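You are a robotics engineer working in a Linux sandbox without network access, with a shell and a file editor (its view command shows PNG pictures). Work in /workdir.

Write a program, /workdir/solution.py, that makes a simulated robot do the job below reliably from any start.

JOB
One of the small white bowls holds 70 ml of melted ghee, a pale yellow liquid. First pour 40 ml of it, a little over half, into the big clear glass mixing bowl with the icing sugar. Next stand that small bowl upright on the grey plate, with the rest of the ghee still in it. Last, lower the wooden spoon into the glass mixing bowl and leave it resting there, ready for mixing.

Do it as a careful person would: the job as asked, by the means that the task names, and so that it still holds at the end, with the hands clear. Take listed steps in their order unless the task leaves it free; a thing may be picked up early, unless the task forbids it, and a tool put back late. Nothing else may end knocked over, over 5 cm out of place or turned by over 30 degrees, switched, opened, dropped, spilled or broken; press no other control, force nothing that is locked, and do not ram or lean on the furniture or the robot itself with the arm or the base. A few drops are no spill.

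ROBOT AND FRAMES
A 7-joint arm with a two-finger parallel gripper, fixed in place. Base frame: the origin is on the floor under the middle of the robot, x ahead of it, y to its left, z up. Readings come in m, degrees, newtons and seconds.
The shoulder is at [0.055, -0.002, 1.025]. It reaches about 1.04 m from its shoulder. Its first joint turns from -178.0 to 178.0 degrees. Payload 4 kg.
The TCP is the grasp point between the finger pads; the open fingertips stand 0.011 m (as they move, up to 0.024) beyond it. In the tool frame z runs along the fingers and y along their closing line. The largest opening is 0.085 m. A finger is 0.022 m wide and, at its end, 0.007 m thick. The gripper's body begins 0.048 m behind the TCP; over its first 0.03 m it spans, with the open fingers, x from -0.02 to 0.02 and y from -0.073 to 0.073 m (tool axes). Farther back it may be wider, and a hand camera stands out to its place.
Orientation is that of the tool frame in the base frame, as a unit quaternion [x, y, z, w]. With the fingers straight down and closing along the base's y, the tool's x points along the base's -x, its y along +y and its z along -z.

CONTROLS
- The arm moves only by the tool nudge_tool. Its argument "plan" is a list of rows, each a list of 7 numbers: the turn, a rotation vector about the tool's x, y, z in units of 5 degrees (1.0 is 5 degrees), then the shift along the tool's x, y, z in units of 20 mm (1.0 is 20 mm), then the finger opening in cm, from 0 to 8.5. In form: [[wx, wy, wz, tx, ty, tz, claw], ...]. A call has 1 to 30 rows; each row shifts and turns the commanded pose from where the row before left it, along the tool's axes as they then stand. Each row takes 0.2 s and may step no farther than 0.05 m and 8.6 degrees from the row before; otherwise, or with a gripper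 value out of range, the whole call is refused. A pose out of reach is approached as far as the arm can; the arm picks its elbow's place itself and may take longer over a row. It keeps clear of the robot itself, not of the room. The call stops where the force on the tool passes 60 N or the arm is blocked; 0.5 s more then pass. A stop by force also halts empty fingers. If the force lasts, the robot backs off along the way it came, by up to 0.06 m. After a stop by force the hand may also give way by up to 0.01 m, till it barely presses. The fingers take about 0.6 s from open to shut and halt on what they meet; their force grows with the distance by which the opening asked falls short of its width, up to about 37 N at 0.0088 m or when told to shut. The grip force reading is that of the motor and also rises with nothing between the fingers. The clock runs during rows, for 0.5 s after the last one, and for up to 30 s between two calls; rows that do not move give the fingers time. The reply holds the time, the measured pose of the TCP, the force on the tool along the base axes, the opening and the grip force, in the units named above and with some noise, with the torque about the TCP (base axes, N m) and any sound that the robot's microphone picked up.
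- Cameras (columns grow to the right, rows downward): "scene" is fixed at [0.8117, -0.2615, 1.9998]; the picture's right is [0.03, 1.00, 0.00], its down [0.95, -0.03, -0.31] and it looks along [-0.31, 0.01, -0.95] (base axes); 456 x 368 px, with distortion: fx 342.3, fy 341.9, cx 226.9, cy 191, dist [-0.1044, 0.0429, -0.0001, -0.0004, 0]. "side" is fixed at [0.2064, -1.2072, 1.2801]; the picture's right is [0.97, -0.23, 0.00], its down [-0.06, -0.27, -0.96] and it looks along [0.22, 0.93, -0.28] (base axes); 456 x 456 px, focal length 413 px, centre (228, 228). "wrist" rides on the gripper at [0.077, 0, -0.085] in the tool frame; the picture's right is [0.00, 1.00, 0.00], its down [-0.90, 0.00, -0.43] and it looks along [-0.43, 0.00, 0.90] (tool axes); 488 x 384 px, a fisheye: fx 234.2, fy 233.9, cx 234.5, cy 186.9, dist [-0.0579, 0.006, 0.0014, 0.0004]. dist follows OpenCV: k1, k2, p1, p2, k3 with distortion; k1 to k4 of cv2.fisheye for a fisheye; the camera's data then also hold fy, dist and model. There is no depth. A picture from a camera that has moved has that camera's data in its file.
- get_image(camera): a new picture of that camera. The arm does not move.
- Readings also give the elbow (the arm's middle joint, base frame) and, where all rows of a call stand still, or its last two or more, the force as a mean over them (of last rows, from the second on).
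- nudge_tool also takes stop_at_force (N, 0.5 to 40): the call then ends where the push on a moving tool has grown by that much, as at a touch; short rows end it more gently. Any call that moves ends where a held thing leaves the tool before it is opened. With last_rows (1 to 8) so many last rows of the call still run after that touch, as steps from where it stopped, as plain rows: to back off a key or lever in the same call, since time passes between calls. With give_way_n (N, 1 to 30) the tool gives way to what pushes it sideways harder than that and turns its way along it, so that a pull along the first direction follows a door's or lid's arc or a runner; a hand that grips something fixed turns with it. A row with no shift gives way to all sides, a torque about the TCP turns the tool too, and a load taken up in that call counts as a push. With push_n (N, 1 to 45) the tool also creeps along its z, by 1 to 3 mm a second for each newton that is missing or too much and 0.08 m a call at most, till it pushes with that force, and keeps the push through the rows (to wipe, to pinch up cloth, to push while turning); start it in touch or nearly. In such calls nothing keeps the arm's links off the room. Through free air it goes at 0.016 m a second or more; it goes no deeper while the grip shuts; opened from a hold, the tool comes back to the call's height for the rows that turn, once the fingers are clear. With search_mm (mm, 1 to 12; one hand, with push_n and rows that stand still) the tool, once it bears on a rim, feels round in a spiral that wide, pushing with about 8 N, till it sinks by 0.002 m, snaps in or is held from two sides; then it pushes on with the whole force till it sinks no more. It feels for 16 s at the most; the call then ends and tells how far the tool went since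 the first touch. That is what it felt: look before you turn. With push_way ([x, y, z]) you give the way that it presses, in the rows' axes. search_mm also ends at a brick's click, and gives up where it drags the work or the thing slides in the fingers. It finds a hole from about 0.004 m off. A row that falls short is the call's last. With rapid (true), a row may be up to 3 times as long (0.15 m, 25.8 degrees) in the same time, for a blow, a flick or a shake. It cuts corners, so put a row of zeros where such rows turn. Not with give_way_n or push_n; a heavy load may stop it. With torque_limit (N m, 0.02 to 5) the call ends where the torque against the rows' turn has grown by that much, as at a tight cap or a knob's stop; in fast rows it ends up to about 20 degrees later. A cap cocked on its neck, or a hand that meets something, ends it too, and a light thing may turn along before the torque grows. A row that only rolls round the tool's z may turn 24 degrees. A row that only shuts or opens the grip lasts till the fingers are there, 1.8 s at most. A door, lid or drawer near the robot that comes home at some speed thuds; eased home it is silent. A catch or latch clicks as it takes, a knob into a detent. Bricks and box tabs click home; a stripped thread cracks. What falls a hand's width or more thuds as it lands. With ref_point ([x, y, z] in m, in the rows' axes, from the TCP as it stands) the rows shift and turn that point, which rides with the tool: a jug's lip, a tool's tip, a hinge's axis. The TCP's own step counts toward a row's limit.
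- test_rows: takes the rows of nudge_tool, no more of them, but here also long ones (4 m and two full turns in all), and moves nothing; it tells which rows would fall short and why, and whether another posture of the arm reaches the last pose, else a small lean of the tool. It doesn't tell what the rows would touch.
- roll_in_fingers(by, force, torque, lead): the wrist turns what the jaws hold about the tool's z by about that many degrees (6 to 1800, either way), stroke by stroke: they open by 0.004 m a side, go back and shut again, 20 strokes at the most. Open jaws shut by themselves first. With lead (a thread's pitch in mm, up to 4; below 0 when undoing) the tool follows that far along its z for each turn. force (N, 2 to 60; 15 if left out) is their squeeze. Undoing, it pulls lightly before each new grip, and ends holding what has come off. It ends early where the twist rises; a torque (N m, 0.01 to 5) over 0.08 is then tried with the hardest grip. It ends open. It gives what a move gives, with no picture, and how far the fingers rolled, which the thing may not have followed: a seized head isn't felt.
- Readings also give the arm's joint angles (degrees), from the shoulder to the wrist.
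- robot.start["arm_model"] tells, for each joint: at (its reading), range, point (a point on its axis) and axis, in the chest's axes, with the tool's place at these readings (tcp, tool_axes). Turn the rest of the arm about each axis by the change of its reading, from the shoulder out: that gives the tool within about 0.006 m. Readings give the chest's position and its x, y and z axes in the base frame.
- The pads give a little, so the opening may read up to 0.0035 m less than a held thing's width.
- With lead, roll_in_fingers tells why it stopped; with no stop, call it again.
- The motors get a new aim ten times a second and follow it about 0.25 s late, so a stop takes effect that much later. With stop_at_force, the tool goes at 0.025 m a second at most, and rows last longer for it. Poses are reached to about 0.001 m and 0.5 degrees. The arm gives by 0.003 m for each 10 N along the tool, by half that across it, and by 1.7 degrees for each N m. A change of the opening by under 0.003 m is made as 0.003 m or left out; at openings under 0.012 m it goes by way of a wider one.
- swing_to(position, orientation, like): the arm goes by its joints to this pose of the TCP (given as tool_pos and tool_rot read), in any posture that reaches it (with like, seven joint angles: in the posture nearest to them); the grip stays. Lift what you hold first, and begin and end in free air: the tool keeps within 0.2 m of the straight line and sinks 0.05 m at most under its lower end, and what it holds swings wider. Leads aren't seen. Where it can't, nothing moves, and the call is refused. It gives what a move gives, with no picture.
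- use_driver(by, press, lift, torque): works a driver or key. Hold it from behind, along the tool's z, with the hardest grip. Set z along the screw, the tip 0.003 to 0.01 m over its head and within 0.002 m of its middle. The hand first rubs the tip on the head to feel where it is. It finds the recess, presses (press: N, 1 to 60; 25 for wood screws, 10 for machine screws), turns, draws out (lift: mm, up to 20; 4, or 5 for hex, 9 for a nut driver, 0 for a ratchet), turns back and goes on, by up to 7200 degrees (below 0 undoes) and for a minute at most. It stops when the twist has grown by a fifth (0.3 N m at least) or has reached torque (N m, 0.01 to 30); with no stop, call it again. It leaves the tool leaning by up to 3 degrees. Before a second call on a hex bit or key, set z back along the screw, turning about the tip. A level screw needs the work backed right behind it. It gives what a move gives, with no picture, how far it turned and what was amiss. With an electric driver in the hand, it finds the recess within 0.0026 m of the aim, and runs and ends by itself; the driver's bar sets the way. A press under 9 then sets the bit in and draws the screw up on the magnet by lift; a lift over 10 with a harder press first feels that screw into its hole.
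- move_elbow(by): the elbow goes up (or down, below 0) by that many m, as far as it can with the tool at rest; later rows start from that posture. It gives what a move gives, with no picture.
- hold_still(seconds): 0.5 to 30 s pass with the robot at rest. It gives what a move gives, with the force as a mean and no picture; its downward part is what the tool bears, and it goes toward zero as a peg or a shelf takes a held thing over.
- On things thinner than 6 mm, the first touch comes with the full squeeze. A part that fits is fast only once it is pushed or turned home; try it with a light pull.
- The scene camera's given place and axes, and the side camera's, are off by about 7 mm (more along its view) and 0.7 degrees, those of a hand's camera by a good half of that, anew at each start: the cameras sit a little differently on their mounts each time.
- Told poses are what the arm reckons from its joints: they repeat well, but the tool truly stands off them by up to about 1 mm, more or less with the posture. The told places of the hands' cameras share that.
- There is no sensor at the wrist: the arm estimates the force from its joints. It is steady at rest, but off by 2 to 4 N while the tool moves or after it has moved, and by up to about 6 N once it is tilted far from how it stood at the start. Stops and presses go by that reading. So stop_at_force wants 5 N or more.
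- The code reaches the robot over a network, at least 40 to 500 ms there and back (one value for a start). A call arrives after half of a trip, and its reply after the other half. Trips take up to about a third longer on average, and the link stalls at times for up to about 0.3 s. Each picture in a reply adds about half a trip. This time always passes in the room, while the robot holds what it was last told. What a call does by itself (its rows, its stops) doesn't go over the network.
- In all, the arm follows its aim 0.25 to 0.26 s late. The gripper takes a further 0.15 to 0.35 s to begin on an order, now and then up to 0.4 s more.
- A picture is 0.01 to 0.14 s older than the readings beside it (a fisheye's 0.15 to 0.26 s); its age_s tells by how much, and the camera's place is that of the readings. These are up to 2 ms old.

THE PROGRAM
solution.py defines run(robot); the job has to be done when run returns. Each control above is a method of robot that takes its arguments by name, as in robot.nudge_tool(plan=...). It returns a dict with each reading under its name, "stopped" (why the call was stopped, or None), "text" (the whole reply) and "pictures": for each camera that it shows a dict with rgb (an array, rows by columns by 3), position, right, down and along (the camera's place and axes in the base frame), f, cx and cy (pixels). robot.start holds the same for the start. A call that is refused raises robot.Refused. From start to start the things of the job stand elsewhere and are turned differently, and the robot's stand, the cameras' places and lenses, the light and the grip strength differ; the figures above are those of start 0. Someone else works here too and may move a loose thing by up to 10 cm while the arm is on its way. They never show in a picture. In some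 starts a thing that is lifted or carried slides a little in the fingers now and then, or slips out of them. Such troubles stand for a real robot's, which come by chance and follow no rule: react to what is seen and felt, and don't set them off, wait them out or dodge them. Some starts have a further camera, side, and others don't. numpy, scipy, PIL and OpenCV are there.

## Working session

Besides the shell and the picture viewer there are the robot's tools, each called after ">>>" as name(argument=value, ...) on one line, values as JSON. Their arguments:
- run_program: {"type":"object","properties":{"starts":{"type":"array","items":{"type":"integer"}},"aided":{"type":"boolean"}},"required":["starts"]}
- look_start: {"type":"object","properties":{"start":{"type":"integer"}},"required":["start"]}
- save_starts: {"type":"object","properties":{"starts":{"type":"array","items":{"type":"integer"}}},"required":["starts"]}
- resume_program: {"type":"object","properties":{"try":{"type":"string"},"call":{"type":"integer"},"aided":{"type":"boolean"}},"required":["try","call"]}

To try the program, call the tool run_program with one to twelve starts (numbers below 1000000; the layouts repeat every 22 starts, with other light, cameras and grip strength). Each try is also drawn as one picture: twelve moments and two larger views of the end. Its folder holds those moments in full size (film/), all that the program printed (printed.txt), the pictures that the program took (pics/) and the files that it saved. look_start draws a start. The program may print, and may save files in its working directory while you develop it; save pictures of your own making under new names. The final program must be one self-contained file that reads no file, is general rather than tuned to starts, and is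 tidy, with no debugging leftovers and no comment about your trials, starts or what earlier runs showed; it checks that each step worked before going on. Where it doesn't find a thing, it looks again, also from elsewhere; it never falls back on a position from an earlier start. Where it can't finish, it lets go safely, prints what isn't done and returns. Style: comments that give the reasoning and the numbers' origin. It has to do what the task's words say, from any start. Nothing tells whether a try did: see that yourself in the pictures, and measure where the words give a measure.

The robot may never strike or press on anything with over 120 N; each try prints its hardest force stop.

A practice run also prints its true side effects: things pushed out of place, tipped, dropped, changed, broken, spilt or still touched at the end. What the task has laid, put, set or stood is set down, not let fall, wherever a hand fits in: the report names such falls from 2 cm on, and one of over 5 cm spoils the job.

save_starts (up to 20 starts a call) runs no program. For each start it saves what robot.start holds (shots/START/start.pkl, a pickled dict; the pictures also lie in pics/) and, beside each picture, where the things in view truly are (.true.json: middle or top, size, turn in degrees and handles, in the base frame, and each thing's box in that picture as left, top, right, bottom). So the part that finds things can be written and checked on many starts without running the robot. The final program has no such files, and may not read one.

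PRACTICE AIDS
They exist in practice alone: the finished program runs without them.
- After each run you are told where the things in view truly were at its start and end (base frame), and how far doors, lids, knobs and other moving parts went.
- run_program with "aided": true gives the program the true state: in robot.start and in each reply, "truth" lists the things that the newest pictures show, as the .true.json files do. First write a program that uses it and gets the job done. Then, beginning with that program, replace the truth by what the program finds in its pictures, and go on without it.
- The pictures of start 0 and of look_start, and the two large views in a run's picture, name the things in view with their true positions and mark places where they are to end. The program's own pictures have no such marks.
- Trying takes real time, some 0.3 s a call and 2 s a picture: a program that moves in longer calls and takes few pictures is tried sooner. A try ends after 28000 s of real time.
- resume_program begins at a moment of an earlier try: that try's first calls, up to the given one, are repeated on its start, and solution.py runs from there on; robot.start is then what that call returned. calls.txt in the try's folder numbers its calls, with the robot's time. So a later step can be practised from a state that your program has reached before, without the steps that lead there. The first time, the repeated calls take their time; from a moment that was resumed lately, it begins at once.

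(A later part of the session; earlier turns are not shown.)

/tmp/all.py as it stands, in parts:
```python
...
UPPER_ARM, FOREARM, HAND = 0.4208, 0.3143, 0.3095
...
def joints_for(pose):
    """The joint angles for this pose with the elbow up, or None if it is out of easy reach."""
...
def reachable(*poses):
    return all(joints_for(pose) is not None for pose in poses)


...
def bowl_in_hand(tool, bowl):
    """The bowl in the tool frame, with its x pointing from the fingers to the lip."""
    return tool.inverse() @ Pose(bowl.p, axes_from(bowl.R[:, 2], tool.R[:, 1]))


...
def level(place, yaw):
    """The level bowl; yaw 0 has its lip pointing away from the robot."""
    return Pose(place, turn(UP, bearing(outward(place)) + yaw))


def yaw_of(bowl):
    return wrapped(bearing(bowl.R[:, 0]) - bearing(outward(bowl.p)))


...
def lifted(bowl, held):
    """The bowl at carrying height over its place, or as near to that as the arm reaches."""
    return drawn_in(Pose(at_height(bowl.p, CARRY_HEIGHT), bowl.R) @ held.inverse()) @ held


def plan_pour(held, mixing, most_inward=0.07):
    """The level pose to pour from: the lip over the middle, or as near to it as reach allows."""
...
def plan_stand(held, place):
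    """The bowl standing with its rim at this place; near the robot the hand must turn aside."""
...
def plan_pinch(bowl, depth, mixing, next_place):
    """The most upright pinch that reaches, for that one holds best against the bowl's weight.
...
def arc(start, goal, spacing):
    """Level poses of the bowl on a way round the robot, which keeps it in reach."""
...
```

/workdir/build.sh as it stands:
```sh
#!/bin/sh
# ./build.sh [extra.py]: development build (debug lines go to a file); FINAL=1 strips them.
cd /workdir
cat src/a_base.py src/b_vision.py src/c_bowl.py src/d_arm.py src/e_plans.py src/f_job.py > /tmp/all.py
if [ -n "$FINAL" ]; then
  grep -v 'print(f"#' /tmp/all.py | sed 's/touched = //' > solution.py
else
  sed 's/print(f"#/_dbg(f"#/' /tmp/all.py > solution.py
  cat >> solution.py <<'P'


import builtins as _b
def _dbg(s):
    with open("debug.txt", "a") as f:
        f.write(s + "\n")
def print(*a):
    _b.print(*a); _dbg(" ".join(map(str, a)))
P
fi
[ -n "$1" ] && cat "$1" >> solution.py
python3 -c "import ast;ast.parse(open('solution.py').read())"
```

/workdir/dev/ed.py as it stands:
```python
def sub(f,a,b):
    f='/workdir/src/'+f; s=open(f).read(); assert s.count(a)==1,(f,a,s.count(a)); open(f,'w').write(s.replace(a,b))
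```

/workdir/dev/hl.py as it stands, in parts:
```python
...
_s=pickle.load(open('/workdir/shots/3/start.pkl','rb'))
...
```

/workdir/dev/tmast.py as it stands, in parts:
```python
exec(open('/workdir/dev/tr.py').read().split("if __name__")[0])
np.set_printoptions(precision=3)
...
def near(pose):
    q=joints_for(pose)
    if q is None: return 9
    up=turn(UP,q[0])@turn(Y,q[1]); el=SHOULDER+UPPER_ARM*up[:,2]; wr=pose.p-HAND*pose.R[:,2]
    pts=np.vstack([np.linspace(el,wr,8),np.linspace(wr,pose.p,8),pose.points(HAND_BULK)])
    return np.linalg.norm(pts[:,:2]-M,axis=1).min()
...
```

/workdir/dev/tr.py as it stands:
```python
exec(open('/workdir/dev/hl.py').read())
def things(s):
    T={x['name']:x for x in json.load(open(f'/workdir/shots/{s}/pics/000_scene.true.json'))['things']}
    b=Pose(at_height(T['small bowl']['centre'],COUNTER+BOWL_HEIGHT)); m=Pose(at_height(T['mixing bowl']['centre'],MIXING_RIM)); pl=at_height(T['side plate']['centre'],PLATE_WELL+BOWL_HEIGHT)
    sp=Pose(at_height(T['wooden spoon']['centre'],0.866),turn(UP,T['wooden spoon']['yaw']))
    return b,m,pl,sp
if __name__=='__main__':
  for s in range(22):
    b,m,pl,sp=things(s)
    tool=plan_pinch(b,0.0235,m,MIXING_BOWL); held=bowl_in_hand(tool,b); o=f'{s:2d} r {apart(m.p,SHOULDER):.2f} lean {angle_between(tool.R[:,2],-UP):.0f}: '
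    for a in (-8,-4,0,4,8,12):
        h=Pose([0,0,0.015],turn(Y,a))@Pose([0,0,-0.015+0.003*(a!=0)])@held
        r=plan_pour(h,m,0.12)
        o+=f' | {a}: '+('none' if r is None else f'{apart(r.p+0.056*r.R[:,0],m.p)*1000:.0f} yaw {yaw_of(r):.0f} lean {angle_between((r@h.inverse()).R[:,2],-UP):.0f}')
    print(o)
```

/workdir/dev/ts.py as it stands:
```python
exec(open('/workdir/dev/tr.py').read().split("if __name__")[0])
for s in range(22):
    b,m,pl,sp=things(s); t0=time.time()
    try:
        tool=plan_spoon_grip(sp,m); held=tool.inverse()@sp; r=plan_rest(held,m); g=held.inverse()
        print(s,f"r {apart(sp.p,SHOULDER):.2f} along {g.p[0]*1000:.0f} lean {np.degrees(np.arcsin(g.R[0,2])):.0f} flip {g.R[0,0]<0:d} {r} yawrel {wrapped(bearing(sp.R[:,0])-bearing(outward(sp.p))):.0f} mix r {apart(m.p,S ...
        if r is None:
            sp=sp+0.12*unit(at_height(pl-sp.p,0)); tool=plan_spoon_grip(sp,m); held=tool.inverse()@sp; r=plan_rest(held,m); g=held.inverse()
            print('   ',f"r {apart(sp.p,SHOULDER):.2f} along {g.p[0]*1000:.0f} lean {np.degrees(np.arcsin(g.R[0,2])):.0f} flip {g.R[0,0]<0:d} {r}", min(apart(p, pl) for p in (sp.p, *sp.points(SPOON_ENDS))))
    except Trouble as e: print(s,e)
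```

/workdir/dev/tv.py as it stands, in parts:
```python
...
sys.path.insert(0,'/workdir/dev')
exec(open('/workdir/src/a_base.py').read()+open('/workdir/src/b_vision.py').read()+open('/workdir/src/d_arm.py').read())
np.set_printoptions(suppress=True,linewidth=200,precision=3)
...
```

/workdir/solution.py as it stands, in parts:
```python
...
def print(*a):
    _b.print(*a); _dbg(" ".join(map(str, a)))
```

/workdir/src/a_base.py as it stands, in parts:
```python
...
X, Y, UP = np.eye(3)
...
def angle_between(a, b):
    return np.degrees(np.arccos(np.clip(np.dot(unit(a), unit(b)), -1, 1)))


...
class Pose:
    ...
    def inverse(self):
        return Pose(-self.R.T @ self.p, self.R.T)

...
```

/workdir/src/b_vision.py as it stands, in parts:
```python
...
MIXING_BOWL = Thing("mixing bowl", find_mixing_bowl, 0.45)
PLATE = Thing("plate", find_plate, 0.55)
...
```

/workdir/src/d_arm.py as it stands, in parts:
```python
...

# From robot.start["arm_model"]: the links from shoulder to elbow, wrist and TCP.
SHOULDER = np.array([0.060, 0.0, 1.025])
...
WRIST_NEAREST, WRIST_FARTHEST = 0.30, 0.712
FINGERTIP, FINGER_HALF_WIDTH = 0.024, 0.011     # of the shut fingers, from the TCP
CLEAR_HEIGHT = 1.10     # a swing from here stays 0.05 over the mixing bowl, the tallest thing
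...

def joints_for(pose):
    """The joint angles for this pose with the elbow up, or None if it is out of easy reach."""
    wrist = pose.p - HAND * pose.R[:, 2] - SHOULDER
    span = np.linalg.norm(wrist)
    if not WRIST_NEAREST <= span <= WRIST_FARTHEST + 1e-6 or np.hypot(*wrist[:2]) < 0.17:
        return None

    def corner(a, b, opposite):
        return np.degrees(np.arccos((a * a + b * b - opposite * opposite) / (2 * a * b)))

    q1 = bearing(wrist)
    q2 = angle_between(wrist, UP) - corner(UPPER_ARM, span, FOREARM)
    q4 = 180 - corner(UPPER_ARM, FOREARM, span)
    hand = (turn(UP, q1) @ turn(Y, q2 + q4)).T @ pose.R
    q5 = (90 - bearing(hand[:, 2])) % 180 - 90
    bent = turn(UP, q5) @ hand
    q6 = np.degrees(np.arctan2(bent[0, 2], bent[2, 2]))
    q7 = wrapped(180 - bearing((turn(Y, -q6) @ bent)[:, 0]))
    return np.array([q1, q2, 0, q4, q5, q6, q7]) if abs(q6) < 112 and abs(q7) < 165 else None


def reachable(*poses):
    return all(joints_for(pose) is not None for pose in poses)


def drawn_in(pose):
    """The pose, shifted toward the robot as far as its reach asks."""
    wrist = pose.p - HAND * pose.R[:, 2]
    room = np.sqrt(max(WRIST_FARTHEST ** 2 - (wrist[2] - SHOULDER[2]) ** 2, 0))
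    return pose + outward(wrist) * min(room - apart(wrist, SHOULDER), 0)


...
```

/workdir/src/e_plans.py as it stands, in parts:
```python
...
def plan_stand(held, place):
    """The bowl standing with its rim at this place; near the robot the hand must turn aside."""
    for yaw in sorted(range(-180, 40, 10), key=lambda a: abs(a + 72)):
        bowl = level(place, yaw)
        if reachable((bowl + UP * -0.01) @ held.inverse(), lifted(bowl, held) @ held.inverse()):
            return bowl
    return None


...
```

```bash
cd /workdir; cat >> dev/tmast.py <<'EOF'
for s in (8,3):
  b,m,pl,sp=things(s)
  for dep,nxt in ((0.0235,MIXING_BOWL),(0.028,PLATE)):
    tool=plan_pinch(b,dep,m,nxt); held=bowl_in_hand(tool,b)
    print(s,'lean',angle_between(tool.R[:,2],-UP).round())
    for yaw in range(-180,180,10):
        bowl=level(pl,yaw); t=bowl@held.inverse(); t2=lifted(bowl,held)@held.inverse()
        if reachable(t,t2): print('  ',yaw,'%.2f %.2f'%(near(t),near(t2)),joints_for(t).round(),(t.p-HAND*t.R[:,2]))
EOF
python dev/tmast.py | tail -n +16; grep -v "^#bowl" runs/012_start8/printed.txt | head -30
```

```text
8 lean 42.0
   -180 0.13 0.10 [  98.   38.    0.   93.   31.   81. -124.] [-0.009  0.491  1.154]
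   -170 0.10 0.08 [ 101.   35.    0.   99.   35.   76. -121.] [-0.033  0.459  1.154]
   -160 0.08 0.07 [ 105.   32.    0.  105.   39.   70. -119.] [-0.051  0.424  1.154]
   -150 0.07 0.07 [ 108.   29.    0.  111.   44.   65. -118.] [-0.063  0.386  1.154]
   -140 0.05 0.06 [ 110.   25.    0.  118.   49.   59. -117.] [-0.068  0.347  1.154]
   -130 0.05 0.05 [ 112.   22.    0.  124.   56.   53. -116.] [-0.065  0.307  1.154]
   -120 0.04 0.05 [ 113.   18.    0.  131.   63.   48. -117.] [-0.056  0.268  1.154]
   -10 0.19 0.19 [ 34.  18.   0. 132. -51.  56. 164.] [0.3   0.16  1.154]
   0 0.20 0.20 [ 35.  22.   0. 125. -44.  62. 165.] [0.329 0.187 1.154]
   160 0.17 0.14 [  91.   42.    0.   83.   24.   90. -130.] [0.053 0.54  1.154]
   170 0.15 0.12 [  94.   40.    0.   88.   28.   85. -127.] [0.02  0.518 1.154]
8 lean 42.0
   -180 0.13 0.10 [  98.   38.    0.   93.   31.   80. -124.] [-0.01  0.49  1.15]
   -170 0.11 0.08 [ 101.   35.    0.   99.   35.   75. -122.] [-0.033  0.458  1.15 ]
   -160 0.08 0.07 [ 105.   32.    0.  105.   40.   70. -120.] [-0.051  0.423  1.15 ]
   -150 0.07 0.07 [ 108.   29.    0.  111.   44.   64. -118.] [-0.062  0.385  1.15 ]
   -140 0.05 0.06 [ 110.   26.    0.  118.   50.   58. -118.] [-0.067  0.346  1.15 ]
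   -130 0.05 0.05 [ 112.   22.    0.  125.   56.   53. -117.] [-0.065  0.306  1.15 ]
   -120 0.04 0.05 [ 113.   19.    0.  131.   64.   47. -118.] [-0.056  0.268  1.15 ]
   -10 0.19 0.19 [ 34.  19.   0. 132. -51.  56. 165.] [0.301 0.161 1.15 ]
   150 0.19 0.16 [  87.   44.    0.   79.   20.   93. -134.] [0.089 0.555 1.15 ]
   160 0.17 0.14 [  91.   43.    0.   83.   24.   89. -131.] [0.052 0.539 1.15 ]
   170 0.15 0.12 [  95.   40.    0.   88.   28.   85. -127.] [0.019 0.517 1.15 ]
3 lean 25.0
   -180 0.19 0.17 [  70.   28.    0.   99.   19.   72. -112.] [0.212 0.422 1.204]
   -170 0.17 0.16 [  73.   27.    0.  102.   21.   69. -107.] [0.185 0.414 1.204]
   -160 0.16 0.15 [  76.   24.    0.  106.   24.   65. -102.] [0.16  0.4   1.204]
   -150 0.15 0.14 [ 79.  22.   0. 110.  27.  61. -98.] [0.137 0.383 1.204]
   -140 0.14 0.14 [ 81.  19.   0. 114.  29.  57. -93.] [0.118 0.362 1.204]
   -130 0.13 0.13 [ 83.  17.   0. 119.  32.  53. -88.] [0.102 0.338 1.204]
   -120 0.13 0.13 [ 84.  14.   0. 123.  35.  48. -82.] [0.091 0.311 1.204]
   -110 0.13 0.13 [ 85.  10.   0. 128.  38.  43. -76.] [0.085 0.283 1.204]
   -100 0.13 0.13 [ 85.   7.   0. 132.  40.  38. -69.] [0.084 0.255 1.204]
   0 0.21 0.19 [ 24.   6.   0. 134. -36.  47. 149.] [0.284 0.102 1.204]
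   10 0.22 0.19 [ 24.   9.   0. 130. -33.  51. 156.] [0.311 0.11  1.204]
   20 0.23 0.19 [ 24.  12.   0. 125. -29.  56. 162.] [0.336 0.124 1.204]
   90 0.27 0.24 [  41.   29.    0.   97.   -7.   78. -161.] [0.408 0.298 1.204]
   100 0.27 0.24 [  44.   31.    0.   95.   -4.   80. -155.] [0.4   0.325 1.204]
   110 0.27 0.23 [  47.   32.    0.   93.   -1.   81. -150.] [0.386 0.35  1.204]
   120 0.26 0.23 [  50.   32.    0.   92.    2.   81. -144.] [0.369 0.373 1.204]
   130 0.25 0.22 [  54.   33.    0.   92.    5.   81. -139.] [0.348 0.392 1.204]
   140 0.24 0.21 [  57.   32.    0.   92.    8.   80. -133.] [0.324 0.408 1.204]
   150 0.23 0.20 [  60.   32.    0.   93.   11.   79. -128.] [0.297 0.419 1.204]
   160 0.21 0.19 [  64.   31.    0.   94.   13.   77. -122.] [0.269 0.425 1.204]
   170 0.20 0.18 [  67.   30.    0.   96.   16.   75. -117.] [0.241 0.426 1.204]
3 lean 25.0
   -180 0.19 0.17 [  70.   29.    0.  100.   19.   71. -112.] [0.212 0.422 1.2  ]
   -170 0.17 0.16 [  73.   27.    0.  103.   21.   68. -108.] [0.185 0.413 1.2  ]
   -160 0.16 0.15 [  76.   25.    0.  107.   24.   64. -103.] [0.159 0.4   1.2  ]
   -150 0.15 0.14 [ 79.  22.   0. 111.  27.  60. -98.] [0.137 0.382 1.2  ]
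   -140 0.14 0.14 [ 81.  20.   0. 115.  30.  56. -93.] [0.118 0.361 1.2  ]
   -130 0.13 0.13 [ 83.  17.   0. 119.  33.  52. -88.] [0.103 0.337 1.2  ]
   -120 0.13 0.13 [ 84.  14.   0. 124.  36.  47. -83.] [0.092 0.31  1.2  ]
   -110 0.13 0.13 [ 85.  11.   0. 129.  39.  43. -77.] [0.086 0.283 1.2  ]
   -100 0.13 0.13 [ 84.   8.   0. 133.  41.  37. -70.] [0.085 0.254 1.2  ]
   0 0.21 0.19 [ 25.   7.   0. 134. -37.  46. 150.] [0.284 0.102 1.2  ]
   10 0.22 0.19 [ 24.  10.   0. 130. -33.  51. 157.] [0.311 0.111 1.2  ]
   20 0.23 0.20 [ 24.  13.   0. 125. -29.  55. 163.] [0.337 0.124 1.2  ]
   90 0.27 0.24 [  41.   30.    0.   98.   -7.   77. -161.] [0.408 0.298 1.2  ]
   100 0.27 0.24 [  44.   31.    0.   95.   -4.   79. -155.] [0.399 0.325 1.2  ]
   110 0.27 0.23 [  47.   32.    0.   94.   -1.   80. -150.] [0.386 0.351 1.2  ]
   120 0.26 0.23 [  50.   33.    0.   92.    2.   80. -144.] [0.368 0.373 1.2  ]
   130 0.25 0.22 [  54.   33.    0.   92.    5.   80. -139.] [0.347 0.392 1.2  ]
   140 0.24 0.21 [  57.   33.    0.   92.    8.   79. -133.] [0.323 0.407 1.2  ]
   150 0.23 0.20 [  61.   32.    0.   93.   11.   78. -128.] [0.296 0.418 1.2  ]
   160 0.22 0.19 [  64.   31.    0.   95.   13.   76. -123.] [0.269 0.424 1.2  ]
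   170 0.20 0.18 [  67.   30.    0.   97.   16.   74. -117.] [0.24  0.425 1.2  ]
#examine shift [2.06940847 2.24636282 1.63507218] ml [np.float64(69.17091266193852), np.float64(71.98592573735003)]
#tilt 48.0 aim 37.2 after 38.3 abs 37.6 keep 30.6
#tilt 51.2 aim 30.6 after 30.0 abs 29.3 keep 30.6
Poured about 41 ml of ghee; 30 ml are left.
#set down True gap -4.2
The small bowl stands on the plate with about 31 ml of ghee.
#spoon hover 0.56 1.8
#spoon held 0.68 [ 0.0773415   0.82282785 -4.51936295] [-5.91339168e-17  6.31637619e+00 -6.74492506e-02] w 0.0122
#spoon held 0.76 [-7.78622199  0.0456466  -6.64081123] [-1.73078972e-15  9.84544936e+00 -1.46111381e-01] w 0.0122
#mixing moved 4
#spoon down True [0.013159   0.51230771 4.95265092]
#spoon rest 0.74
The spoon rests in the mixing bowl.
```

```bash
cd /workdir; cat > dev/tpath.py <<'EOF'
exec(open('/workdir/dev/tr.py').read().split("if __name__")[0])
print([j['range'] for j in _s['arm_model']['joints']] if 'joints' in _s['arm_model'] else _s['arm_model'])
import inspect
src=open('/workdir/src/d_arm.py').read()
a=src.index('def joints_for'); b=src.index('def reachable')
loose=re.sub(r'return np.array\((\[q1.*?\])\) if.*',r'return np.array(\1),span',src[a:b].replace('joints_for','jf'))
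loose=re.sub(r'    if not WRIST_NEAREST.*\n.*\n','',loose); exec(loose)
for s in range(22):
  b,m,pl,sp=things(s)
  for dep,nxt in ((0.0235,MIXING_BOWL),(0.028,PLATE)):
    tool=plan_pinch(b,dep,m,nxt); held=bowl_in_hand(tool,b)
    st=plan_stand(held,pl)
    start=plan_pour(held,m) if nxt==MIXING_BOWL else lifted(tool@held,held)
    if st is None: print(s,'NONE'); continue
    Q=[jf(drawn_in(p@held.inverse())) for p in [start]+arc(start,lifted(st,held),0.02)+[st]]
    q=np.array([x[0] for x in Q]); sp_=np.array([x[1] for x in Q])
    print(f'{s:2d} {nxt.name[:5]} yaw {yaw_of(st):5.0f} q1 {q[:,0].min():4.0f}..{q[:,0].max():4.0f} q4 max {q[:,3].max():4.0f} q5 {q[:,4].min():4.0f}..{q[:,4].max():4.0f} q6 {q[:,5].min():4.0f}..{q[:,5].max():4.0f} q7 {q[0,6]:4.0f} -> {q[-1,6]:4.0f} jump {np.abs(np.diff(q[:-1],axis=0)).max():3.0f} span {sp_.min():.2f}')
EOF
python dev/tpath.py > /tmp/before.txt
python - <<'EOF'
exec(open('/workdir/dev/ed.py').read())
sub('d_arm.py','if abs(q6) < 112 and abs(q7) < 165 else None','if q1 < MAST_BEARING and abs(q6) < 112 and abs(q7) < 165 else None')
sub('d_arm.py','''FINGERTIP, FINGER''','''MAST_BEARING = 98.0     # farther left, the arm comes within 0.09 of the robot's own mast
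FINGERTIP, FINGER''')
EOF
python dev/tpath.py > /tmp/after.txt; cat /tmp/before.txt; diff /tmp/before.txt /tmp/after.txt
```

```text
{'at': [112.25, -20.23, 74.65, 81.78, 20.14, 102.97, 145.98], 'range': [[-175.0, 175.0], [-126.0, 126.0], [-175.0, 175.0], [2.0, 145.0], [-175.0, 175.0], [-117.0, 117.0], [-175.0, 175.0]], 'point': [[0.06, 0.0, -0.1284], [0.065, 0.002, 0.0], [0.0984, -0.0629, 0.1974], [0.1222, -0.1255, 0.3969], [0.2871, -0.0076, 0.4459], [0.3727, 0.0501, 0.4697], [0.3728, 0.0499, 0.3022]], 'axis': [[0.0, 0.0, 1.0], [-0.9256, -0.3786, 0.0], [-0.1309, 0.32, -0.9383], [-0.5876, 0.7372, 0.3334], [-0.809, -0.5432, -0.2247], [-0.557, 0.8305, -0.0022], [-0.0015, 0.0017, 1.0]], 'slides': [False, False, False, False, False, False, False], 'tcp': [0.373, 0.0497, 0.1602], 'tool_axes': [[-1.0, 0.0031, -0.0015], [0.0031, 1.0, -0.0017], [0.0015, -0.0017, -1.0]]}
 0 mixin yaw  -130 q1  -21..  25 q4 max  130 q5   16..  31 q6   53..  79 q7   -8 ->  -96 jump   4 span 0.32
 0 plate yaw  -130 q1   -8..  25 q4 max  131 q5    1..  32 q6   52..  79 q7   28 ->  -97 jump   7 span 0.32
 1 mixin yaw  -120 q1  -21..   2 q4 max  133 q5   21..  58 q6   48..  68 q7  -13 -> -113 jump   8 span 0.31
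 1 plate yaw  -100 q1  -17..  -9 q4 max  133 q5    1..  41 q6   37..  69 q7   28 ->  -70 jump   7 span 0.31
 2 mixin yaw  -120 q1  -25..   8 q4 max  130 q5   19..  44 q6   47..  74 q7  -13 ->  -96 jump   8 span 0.33
 2 plate yaw  -110 q1   -9..   4 q4 max  131 q5    2..  39 q6   43..  69 q7   28 ->  -80 jump   6 span 0.32
 3 mixin yaw  -100 q1   21..  85 q4 max  132 q5   17..  40 q6   38..  64 q7  -10 ->  -69 jump   3 span 0.31
 3 plate yaw  -100 q1   26..  84 q4 max  133 q5    1..  41 q6   37..  69 q7   28 ->  -70 jump   6 span 0.31
 4 mixin yaw   -70 q1   14..  71 q4 max  123 q5    8..  34 q6    8..  69 q7  -13 ->  -16 jump   4 span 0.36
 4 plate yaw   -70 q1   20..  73 q4 max  114 q5    1..  21 q6   23..  74 q7   28 ->   -4 jump   4 span 0.41
 5 mixin yaw  -120 q1    5..  79 q4 max  131 q5   20..  53 q6   47..  69 q7  -14 -> -107 jump   6 span 0.32
 5 plate yaw  -100 q1   19..  70 q4 max  133 q5    1..  41 q6   37..  69 q7   28 ->  -70 jump   6 span 0.31
 6 mixin yaw  -100 q1  -22..   5 q4 max  132 q5   18..  40 q6   38..  81 q7  -12 ->  -69 jump   9 span 0.31
 6 plate yaw  -100 q1  -13..   5 q4 max  133 q5    1..  41 q6   37..  74 q7   28 ->  -70 jump   9 span 0.31
 7 mixin yaw   -70 q1   28..  79 q4 max  115 q5   10..  21 q6   19..  77 q7  -13 ->   -4 jump   4 span 0.41
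 7 plate yaw   -70 q1   34..  79 q4 max  112 q5    1..  20 q6   23..  69 q7   28 ->   -3 jump   4 span 0.42
 8 mixin yaw  -120 q1   72.. 113 q4 max  131 q5   16..  63 q6   38..  66 q7   -5 -> -117 jump   5 span 0.32
 8 plate yaw  -120 q1   83.. 113 q4 max  131 q5    3..  64 q6   36..  65 q7   16 -> -118 jump   9 span 0.32
 9 mixin yaw  -130 q1  -19..  11 q4 max  131 q5   21..  50 q6   52..  76 q7  -14 -> -118 jump   8 span 0.32
 9 plate yaw  -110 q1  -10..   1 q4 max  133 q5    2..  38 q6   43..  70 q7   28 ->  -81 jump   6 span 0.31
10 mixin yaw  -110 q1    5..  74 q4 max  134 q5   15..  38 q6   44..  71 q7   -5 ->  -81 jump   4 span 0.31
10 plate yaw  -120 q1   20..  73 q4 max  130 q5    1..  35 q6   48..  74 q7   29 ->  -88 jump   8 span 0.33
11 mixin yaw  -110 q1  -24..  22 q4 max  131 q5   15..  38 q6   44..  70 q7   -6 ->  -79 jump   4 span 0.32
11 plate yaw  -110 q1   -6..  22 q4 max  132 q5    1..  39 q6   43..  70 q7   28 ->  -80 jump   7 span 0.31
12 mixin yaw  -130 q1  -24..  -7 q4 max  130 q5   24..  62 q6   43..  73 q7  -16 -> -129 jump   8 span 0.33
12 plate yaw  -100 q1  -24.. -10 q4 max  132 q5    2..  41 q6   37..  66 q7   28 ->  -69 jump   5 span 0.32
13 mixin yaw   -80 q1  -37.. -19 q4 max  133 q5   20..  70 q6   15..  70 q7  -13 ->  -68 jump   8 span 0.31
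13 plate yaw   -70 q1  -41.. -12 q4 max  127 q5    1..  28 q6   19..  74 q7   28 ->  -14 jump   7 span 0.34
14 mixin yaw  -120 q1  -18..  33 q4 max  129 q5   19..  49 q6   47..  70 q7  -13 -> -100 jump   8 span 0.33
14 plate yaw  -100 q1   -5..  26 q4 max  133 q5    1..  41 q6   37..  74 q7   29 ->  -70 jump   9 span 0.31
15 mixin yaw  -120 q1  -23.. -15 q4 max  130 q5   24..  74 q6   41..  63 q7  -15 -> -126 jump   8 span 0.32
15 plate yaw   -80 q1  -35.. -15 q4 max  132 q5    2..  40 q6   24..  69 q7   28 ->  -41 jump   6 span 0.32
16 mixin yaw  -100 q1  -24.. -12 q4 max  130 q5   18..  40 q6   38..  81 q7  -12 ->  -67 jump   9 span 0.33
16 plate yaw  -100 q1  -18.. -12 q4 max  130 q5    2..  41 q6   37..  66 q7   28 ->  -68 jump   6 span 0.32
17 mixin yaw  -130 q1  -21..  12 q4 max  128 q5   24..  63 q6   43..  72 q7  -16 -> -128 jump   8 span 0.34
17 plate yaw  -110 q1  -14..   3 q4 max  132 q5    2..  56 q6   40..  64 q7   21 ->  -96 jump   9 span 0.32
18 mixin yaw   -70 q1   23..  69 q4 max  132 q5   13..  30 q6   19..  58 q7  -11 ->  -17 jump   2 span 0.32
18 plate yaw   -70 q1   27..  69 q4 max  132 q5    1..  31 q6   18..  74 q7   28 ->  -19 jump   7 span 0.31
19 mixin yaw  -140 q1  -20..  41 q4 max  130 q5   20..  39 q6   58..  83 q7  -13 -> -120 jump   7 span 0.32
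19 plate yaw  -130 q1   -6..  33 q4 max  131 q5    2..  32 q6   52..  79 q7   28 ->  -97 jump   6 span 0.32
20 mixin yaw   -70 q1  -77.. -34 q4 max  133 q5    9..  62 q6    6..  70 q7  -13 ->  -46 jump   6 span 0.31
20 plate yaw   -70 q1  -68.. -32 q4 max  125 q5    1..  26 q6   20..  74 q7   28 ->  -12 jump   7 span 0.35
21 mixin yaw  -140 q1  -24..  35 q4 max  131 q5   18..  30 q6   57..  84 q7  -13 -> -108 jump   7 span 0.32
21 plate yaw  -140 q1  -10..  32 q4 max  131 q5    2..  28 q6   55..  83 q7   28 -> -104 jump   5 span 0.32
18,19c18,19
<  8 mixin yaw  -120 q1   72.. 113 q4 max  131 q5   16..  63 q6   38..  66 q7   -5 -> -117 jump   5 span 0.32
<  8 plate yaw  -120 q1   83.. 113 q4 max  131 q5    3..  64 q6   36..  65 q7   16 -> -118 jump   9 span 0.32
---
> 8 NONE
> 8 NONE
```

```bash
cd /workdir; cat > dev/tpath2.py <<'EOF'
exec(open('/workdir/dev/tpath.py').read().split("for s in range(22)")[0].replace("print([j","#"))
b,m,pl,sp=things(8)
for dep,nxt in ((0.0235,MIXING_BOWL),(0.028,PLATE)):
  tool=plan_pinch(b,dep,m,nxt); held=bowl_in_hand(tool,b)
  for yaw in (-210,-200,-190,-180,-30,-20,-10,0,10):
    st=level(pl,yaw)
    start=plan_pour(held,m) if nxt==MIXING_BOWL else lifted(tool@held,held)
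    Q=[jf(drawn_in(p@held.inverse())) for p in [start]+arc(start,lifted(st,held),0.02)+[st,st+UP*-0.01]]
    q=np.array([x[0] for x in Q]); sp_=np.array([x[1] for x in Q])
    print(f'{nxt.name[:5]} yaw {yaw:5.0f} q1 {q[:,0].min():4.0f}..{q[:,0].max():4.0f} q4 max {q[:,3].max():4.0f} q5 {q[:,4].min():4.0f}..{q[:,4].max():4.0f} q6 {q[:,5].min():4.0f}..{q[:,5].max():4.0f} q7 {q[0,6]:4.0f} -> {q[-3,6]:4.0f} {q[-1,6]:4.0f} jump {np.abs(np.diff(q[:-2],axis=0)).max():3.0f} span {sp_.min():.2f}')
EOF
python dev/tpath2.py
```

```text
mixin yaw  -210 q1   72..  92 q4 max   80 q5   16..  43 q6   41.. 113 q7   -5 -> -127 -135 jump   7 span 0.57
mixin yaw  -200 q1   72..  94 q4 max   83 q5   16..  43 q6   41.. 109 q7   -5 -> -122 -131 jump   7 span 0.55
mixin yaw  -190 q1   72..  96 q4 max   88 q5   16..  43 q6   41.. 104 q7   -5 -> -117 -127 jump   7 span 0.53
mixin yaw  -180 q1   72..  98 q4 max   93 q5   16..  44 q6   41..  99 q7   -5 -> -113 -124 jump   7 span 0.51
mixin yaw   -30 q1   36..  72 q4 max  145 q5  -73..  16 q6   24..  65 q7   -5 ->  124  167 jump   8 span 0.24
mixin yaw   -20 q1   34..  72 q4 max  139 q5  -61..  16 q6   26..  72 q7   -5 ->  133  166 jump   9 span 0.28
mixin yaw   -10 q1   34..  72 q4 max  132 q5  -52..  16 q6   27..  78 q7   -5 ->  140  166 jump  10 span 0.31
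mixin yaw     0 q1   35..  72 q4 max  126 q5  -49..  16 q6   28..  83 q7   -5 ->  146  166 jump  10 span 0.35
mixin yaw    10 q1   37..  72 q4 max  119 q5  -48..  16 q6   29..  88 q7   -5 ->  151  168 jump  10 span 0.38
plate yaw  -210 q1   83..  98 q4 max   80 q5    3..  42 q6   49.. 112 q7   16 -> -127 -135 jump   6 span 0.57
plate yaw  -200 q1   83..  98 q4 max   84 q5    3..  42 q6   48.. 108 q7   16 -> -122 -131 jump   6 span 0.55
plate yaw  -190 q1   83..  99 q4 max   89 q5    3..  43 q6   48.. 103 q7   16 -> -117 -128 jump   6 span 0.53
plate yaw  -180 q1   83.. 100 q4 max   94 q5    3..  43 q6   47..  98 q7   16 -> -113 -125 jump   7 span 0.51
plate yaw   -30 q1   36..  83 q4 max  146 q5  -74..   3 q6   30..  64 q7   16 ->  125  169 jump  11 span 0.24
plate yaw   -20 q1   34..  83 q4 max  139 q5  -62..   3 q6   33..  71 q7   16 ->  134  167 jump  11 span 0.28
plate yaw   -10 q1   34..  83 q4 max  133 q5  -53..   3 q6   35..  77 q7   16 ->  140  167 jump  11 span 0.31
plate yaw     0 q1   35..  83 q4 max  126 q5  -48..   3 q6   36..  82 q7   16 ->  146  167 jump  11 span 0.35
plate yaw    10 q1   37..  83 q4 max  119 q5  -47..   3 q6   38..  88 q7   16 ->  151  168 jump  11 span 0.38
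```

```bash
cd /workdir; python - <<'EOF'
exec(open('/workdir/dev/ed.py').read())
sub('e_plans.py','range(-180, 40, 10)','range(-220, 40, 10)')
EOF
python dev/tpath.py | diff /tmp/before.txt -; python dev/ts.py | tail -25; ./build.sh
```

```text
18,19c18,19
<  8 mixin yaw  -120 q1   72.. 113 q4 max  131 q5   16..  63 q6   38..  66 q7   -5 -> -117 jump   5 span 0.32
<  8 plate yaw  -120 q1   83.. 113 q4 max  131 q5    3..  64 q6   36..  65 q7   16 -> -118 jump   9 span 0.32
---
>  8 mixin yaw   170 q1   72..  96 q4 max   88 q5   16..  43 q6   41.. 104 q7   -5 -> -127 jump   7 span 0.54
>  8 plate yaw   170 q1   83..  99 q4 max   88 q5    3..  43 q6   48.. 103 q7   16 -> -127 jump   6 span 0.53
0 r 0.54 along -38 lean 10 flip 0 Rest(awkward=0.44753086419753085, side=120, roll=10) yawrel -7 mix r 0.66 0.1s
1 r 0.62 along -34 lean -5 flip 0 Rest(awkward=3.25, side=90, roll=30) yawrel -141 mix r 0.83 0.6s
2 r 0.58 along -45 lean 40 flip 0 Rest(awkward=0.0, side=180, roll=0) yawrel -73 mix r 0.78 0.4s
3 r 0.21 along -31 lean -15 flip 0 Rest(awkward=0.7322530864197532, side=105, roll=10) yawrel -19 mix r 0.62 0.0s
4 r 0.27 along -34 lean -5 flip 0 Rest(awkward=2.732253086419753, side=105, roll=30) yawrel -41 mix r 0.79 0.4s
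5 r 0.40 along -39 lean 15 flip 0 Rest(awkward=2.447530864197531, side=120, roll=30) yawrel 138 mix r 0.80 0.6s
6 r 0.70 along -12 lean -10 flip 0 Rest(awkward=2.0, side=90, roll=20) yawrel 144 mix r 0.74 0.2s
7 r 0.28 along -44 lean 35 flip 0 Rest(awkward=0.0, side=180, roll=0) yawrel -82 mix r 0.75 0.2s
8 r 0.65 along -34 lean -5 flip 0 Rest(awkward=2.732253086419753, side=105, roll=30) yawrel 163 mix r 0.80 0.4s
9 r 0.64 along -35 lean 0 flip 0 Rest(awkward=3.25, side=90, roll=30) yawrel 146 mix r 0.83 0.5s
10 r 0.26 along -36 lean 5 flip 0 Rest(awkward=1.1975308641975309, side=120, roll=20) yawrel -157 mix r 0.71 0.1s
11 r 0.43 along -31 lean -15 flip 0 Rest(awkward=0.7322530864197532, side=105, roll=10) yawrel 167 mix r 0.68 0.1s
12 r 0.59 along -36 lean 5 flip 0 Rest(awkward=5.0, side=90, roll=40) yawrel 123 mix r 0.88 1.3s
13 r 0.72 along -31 lean -15 flip 0 Rest(awkward=2.852623456790124, side=75, roll=20) yawrel 163 mix r 0.80 0.3s
14 r 0.64 along -35 lean 0 flip 0 Rest(awkward=2.732253086419753, side=105, roll=30) yawrel 147 mix r 0.80 0.4s
15 r 0.76 along -5 lean -40 flip 1 None yawrel 120 mix r 0.88 0.1s
    r 0.65 along -16 lean 5 flip 0 Rest(awkward=5.0, side=90, roll=40) 0.21100803052932438
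16 r 0.69 along -44 lean 35 flip 0 Rest(awkward=0.0, side=180, roll=0) yawrel -45 mix r 0.75 0.1s
17 r 0.71 along -12 lean -10 flip 0 Rest(awkward=5.410493827160494, side=60, roll=30) yawrel 161 mix r 0.88 0.7s
18 r 0.25 along -14 lean -5 flip 0 Rest(awkward=0.7322530864197532, side=105, roll=10) yawrel 46 mix r 0.61 0.0s
19 r 0.65 along -45 lean 40 flip 0 Rest(awkward=1.0007716049382716, side=165, roll=20) yawrel -21 mix r 0.82 0.5s
20 r 0.24 along -65 lean 40 flip 0 Rest(awkward=0.0, side=180, roll=0) yawrel -76 mix r 0.80 0.1s
21 r 0.61 along -64 lean 35 flip 0 Rest(awkward=0.0, side=180, roll=0) yawrel -68 mix r 0.76 0.2s
```

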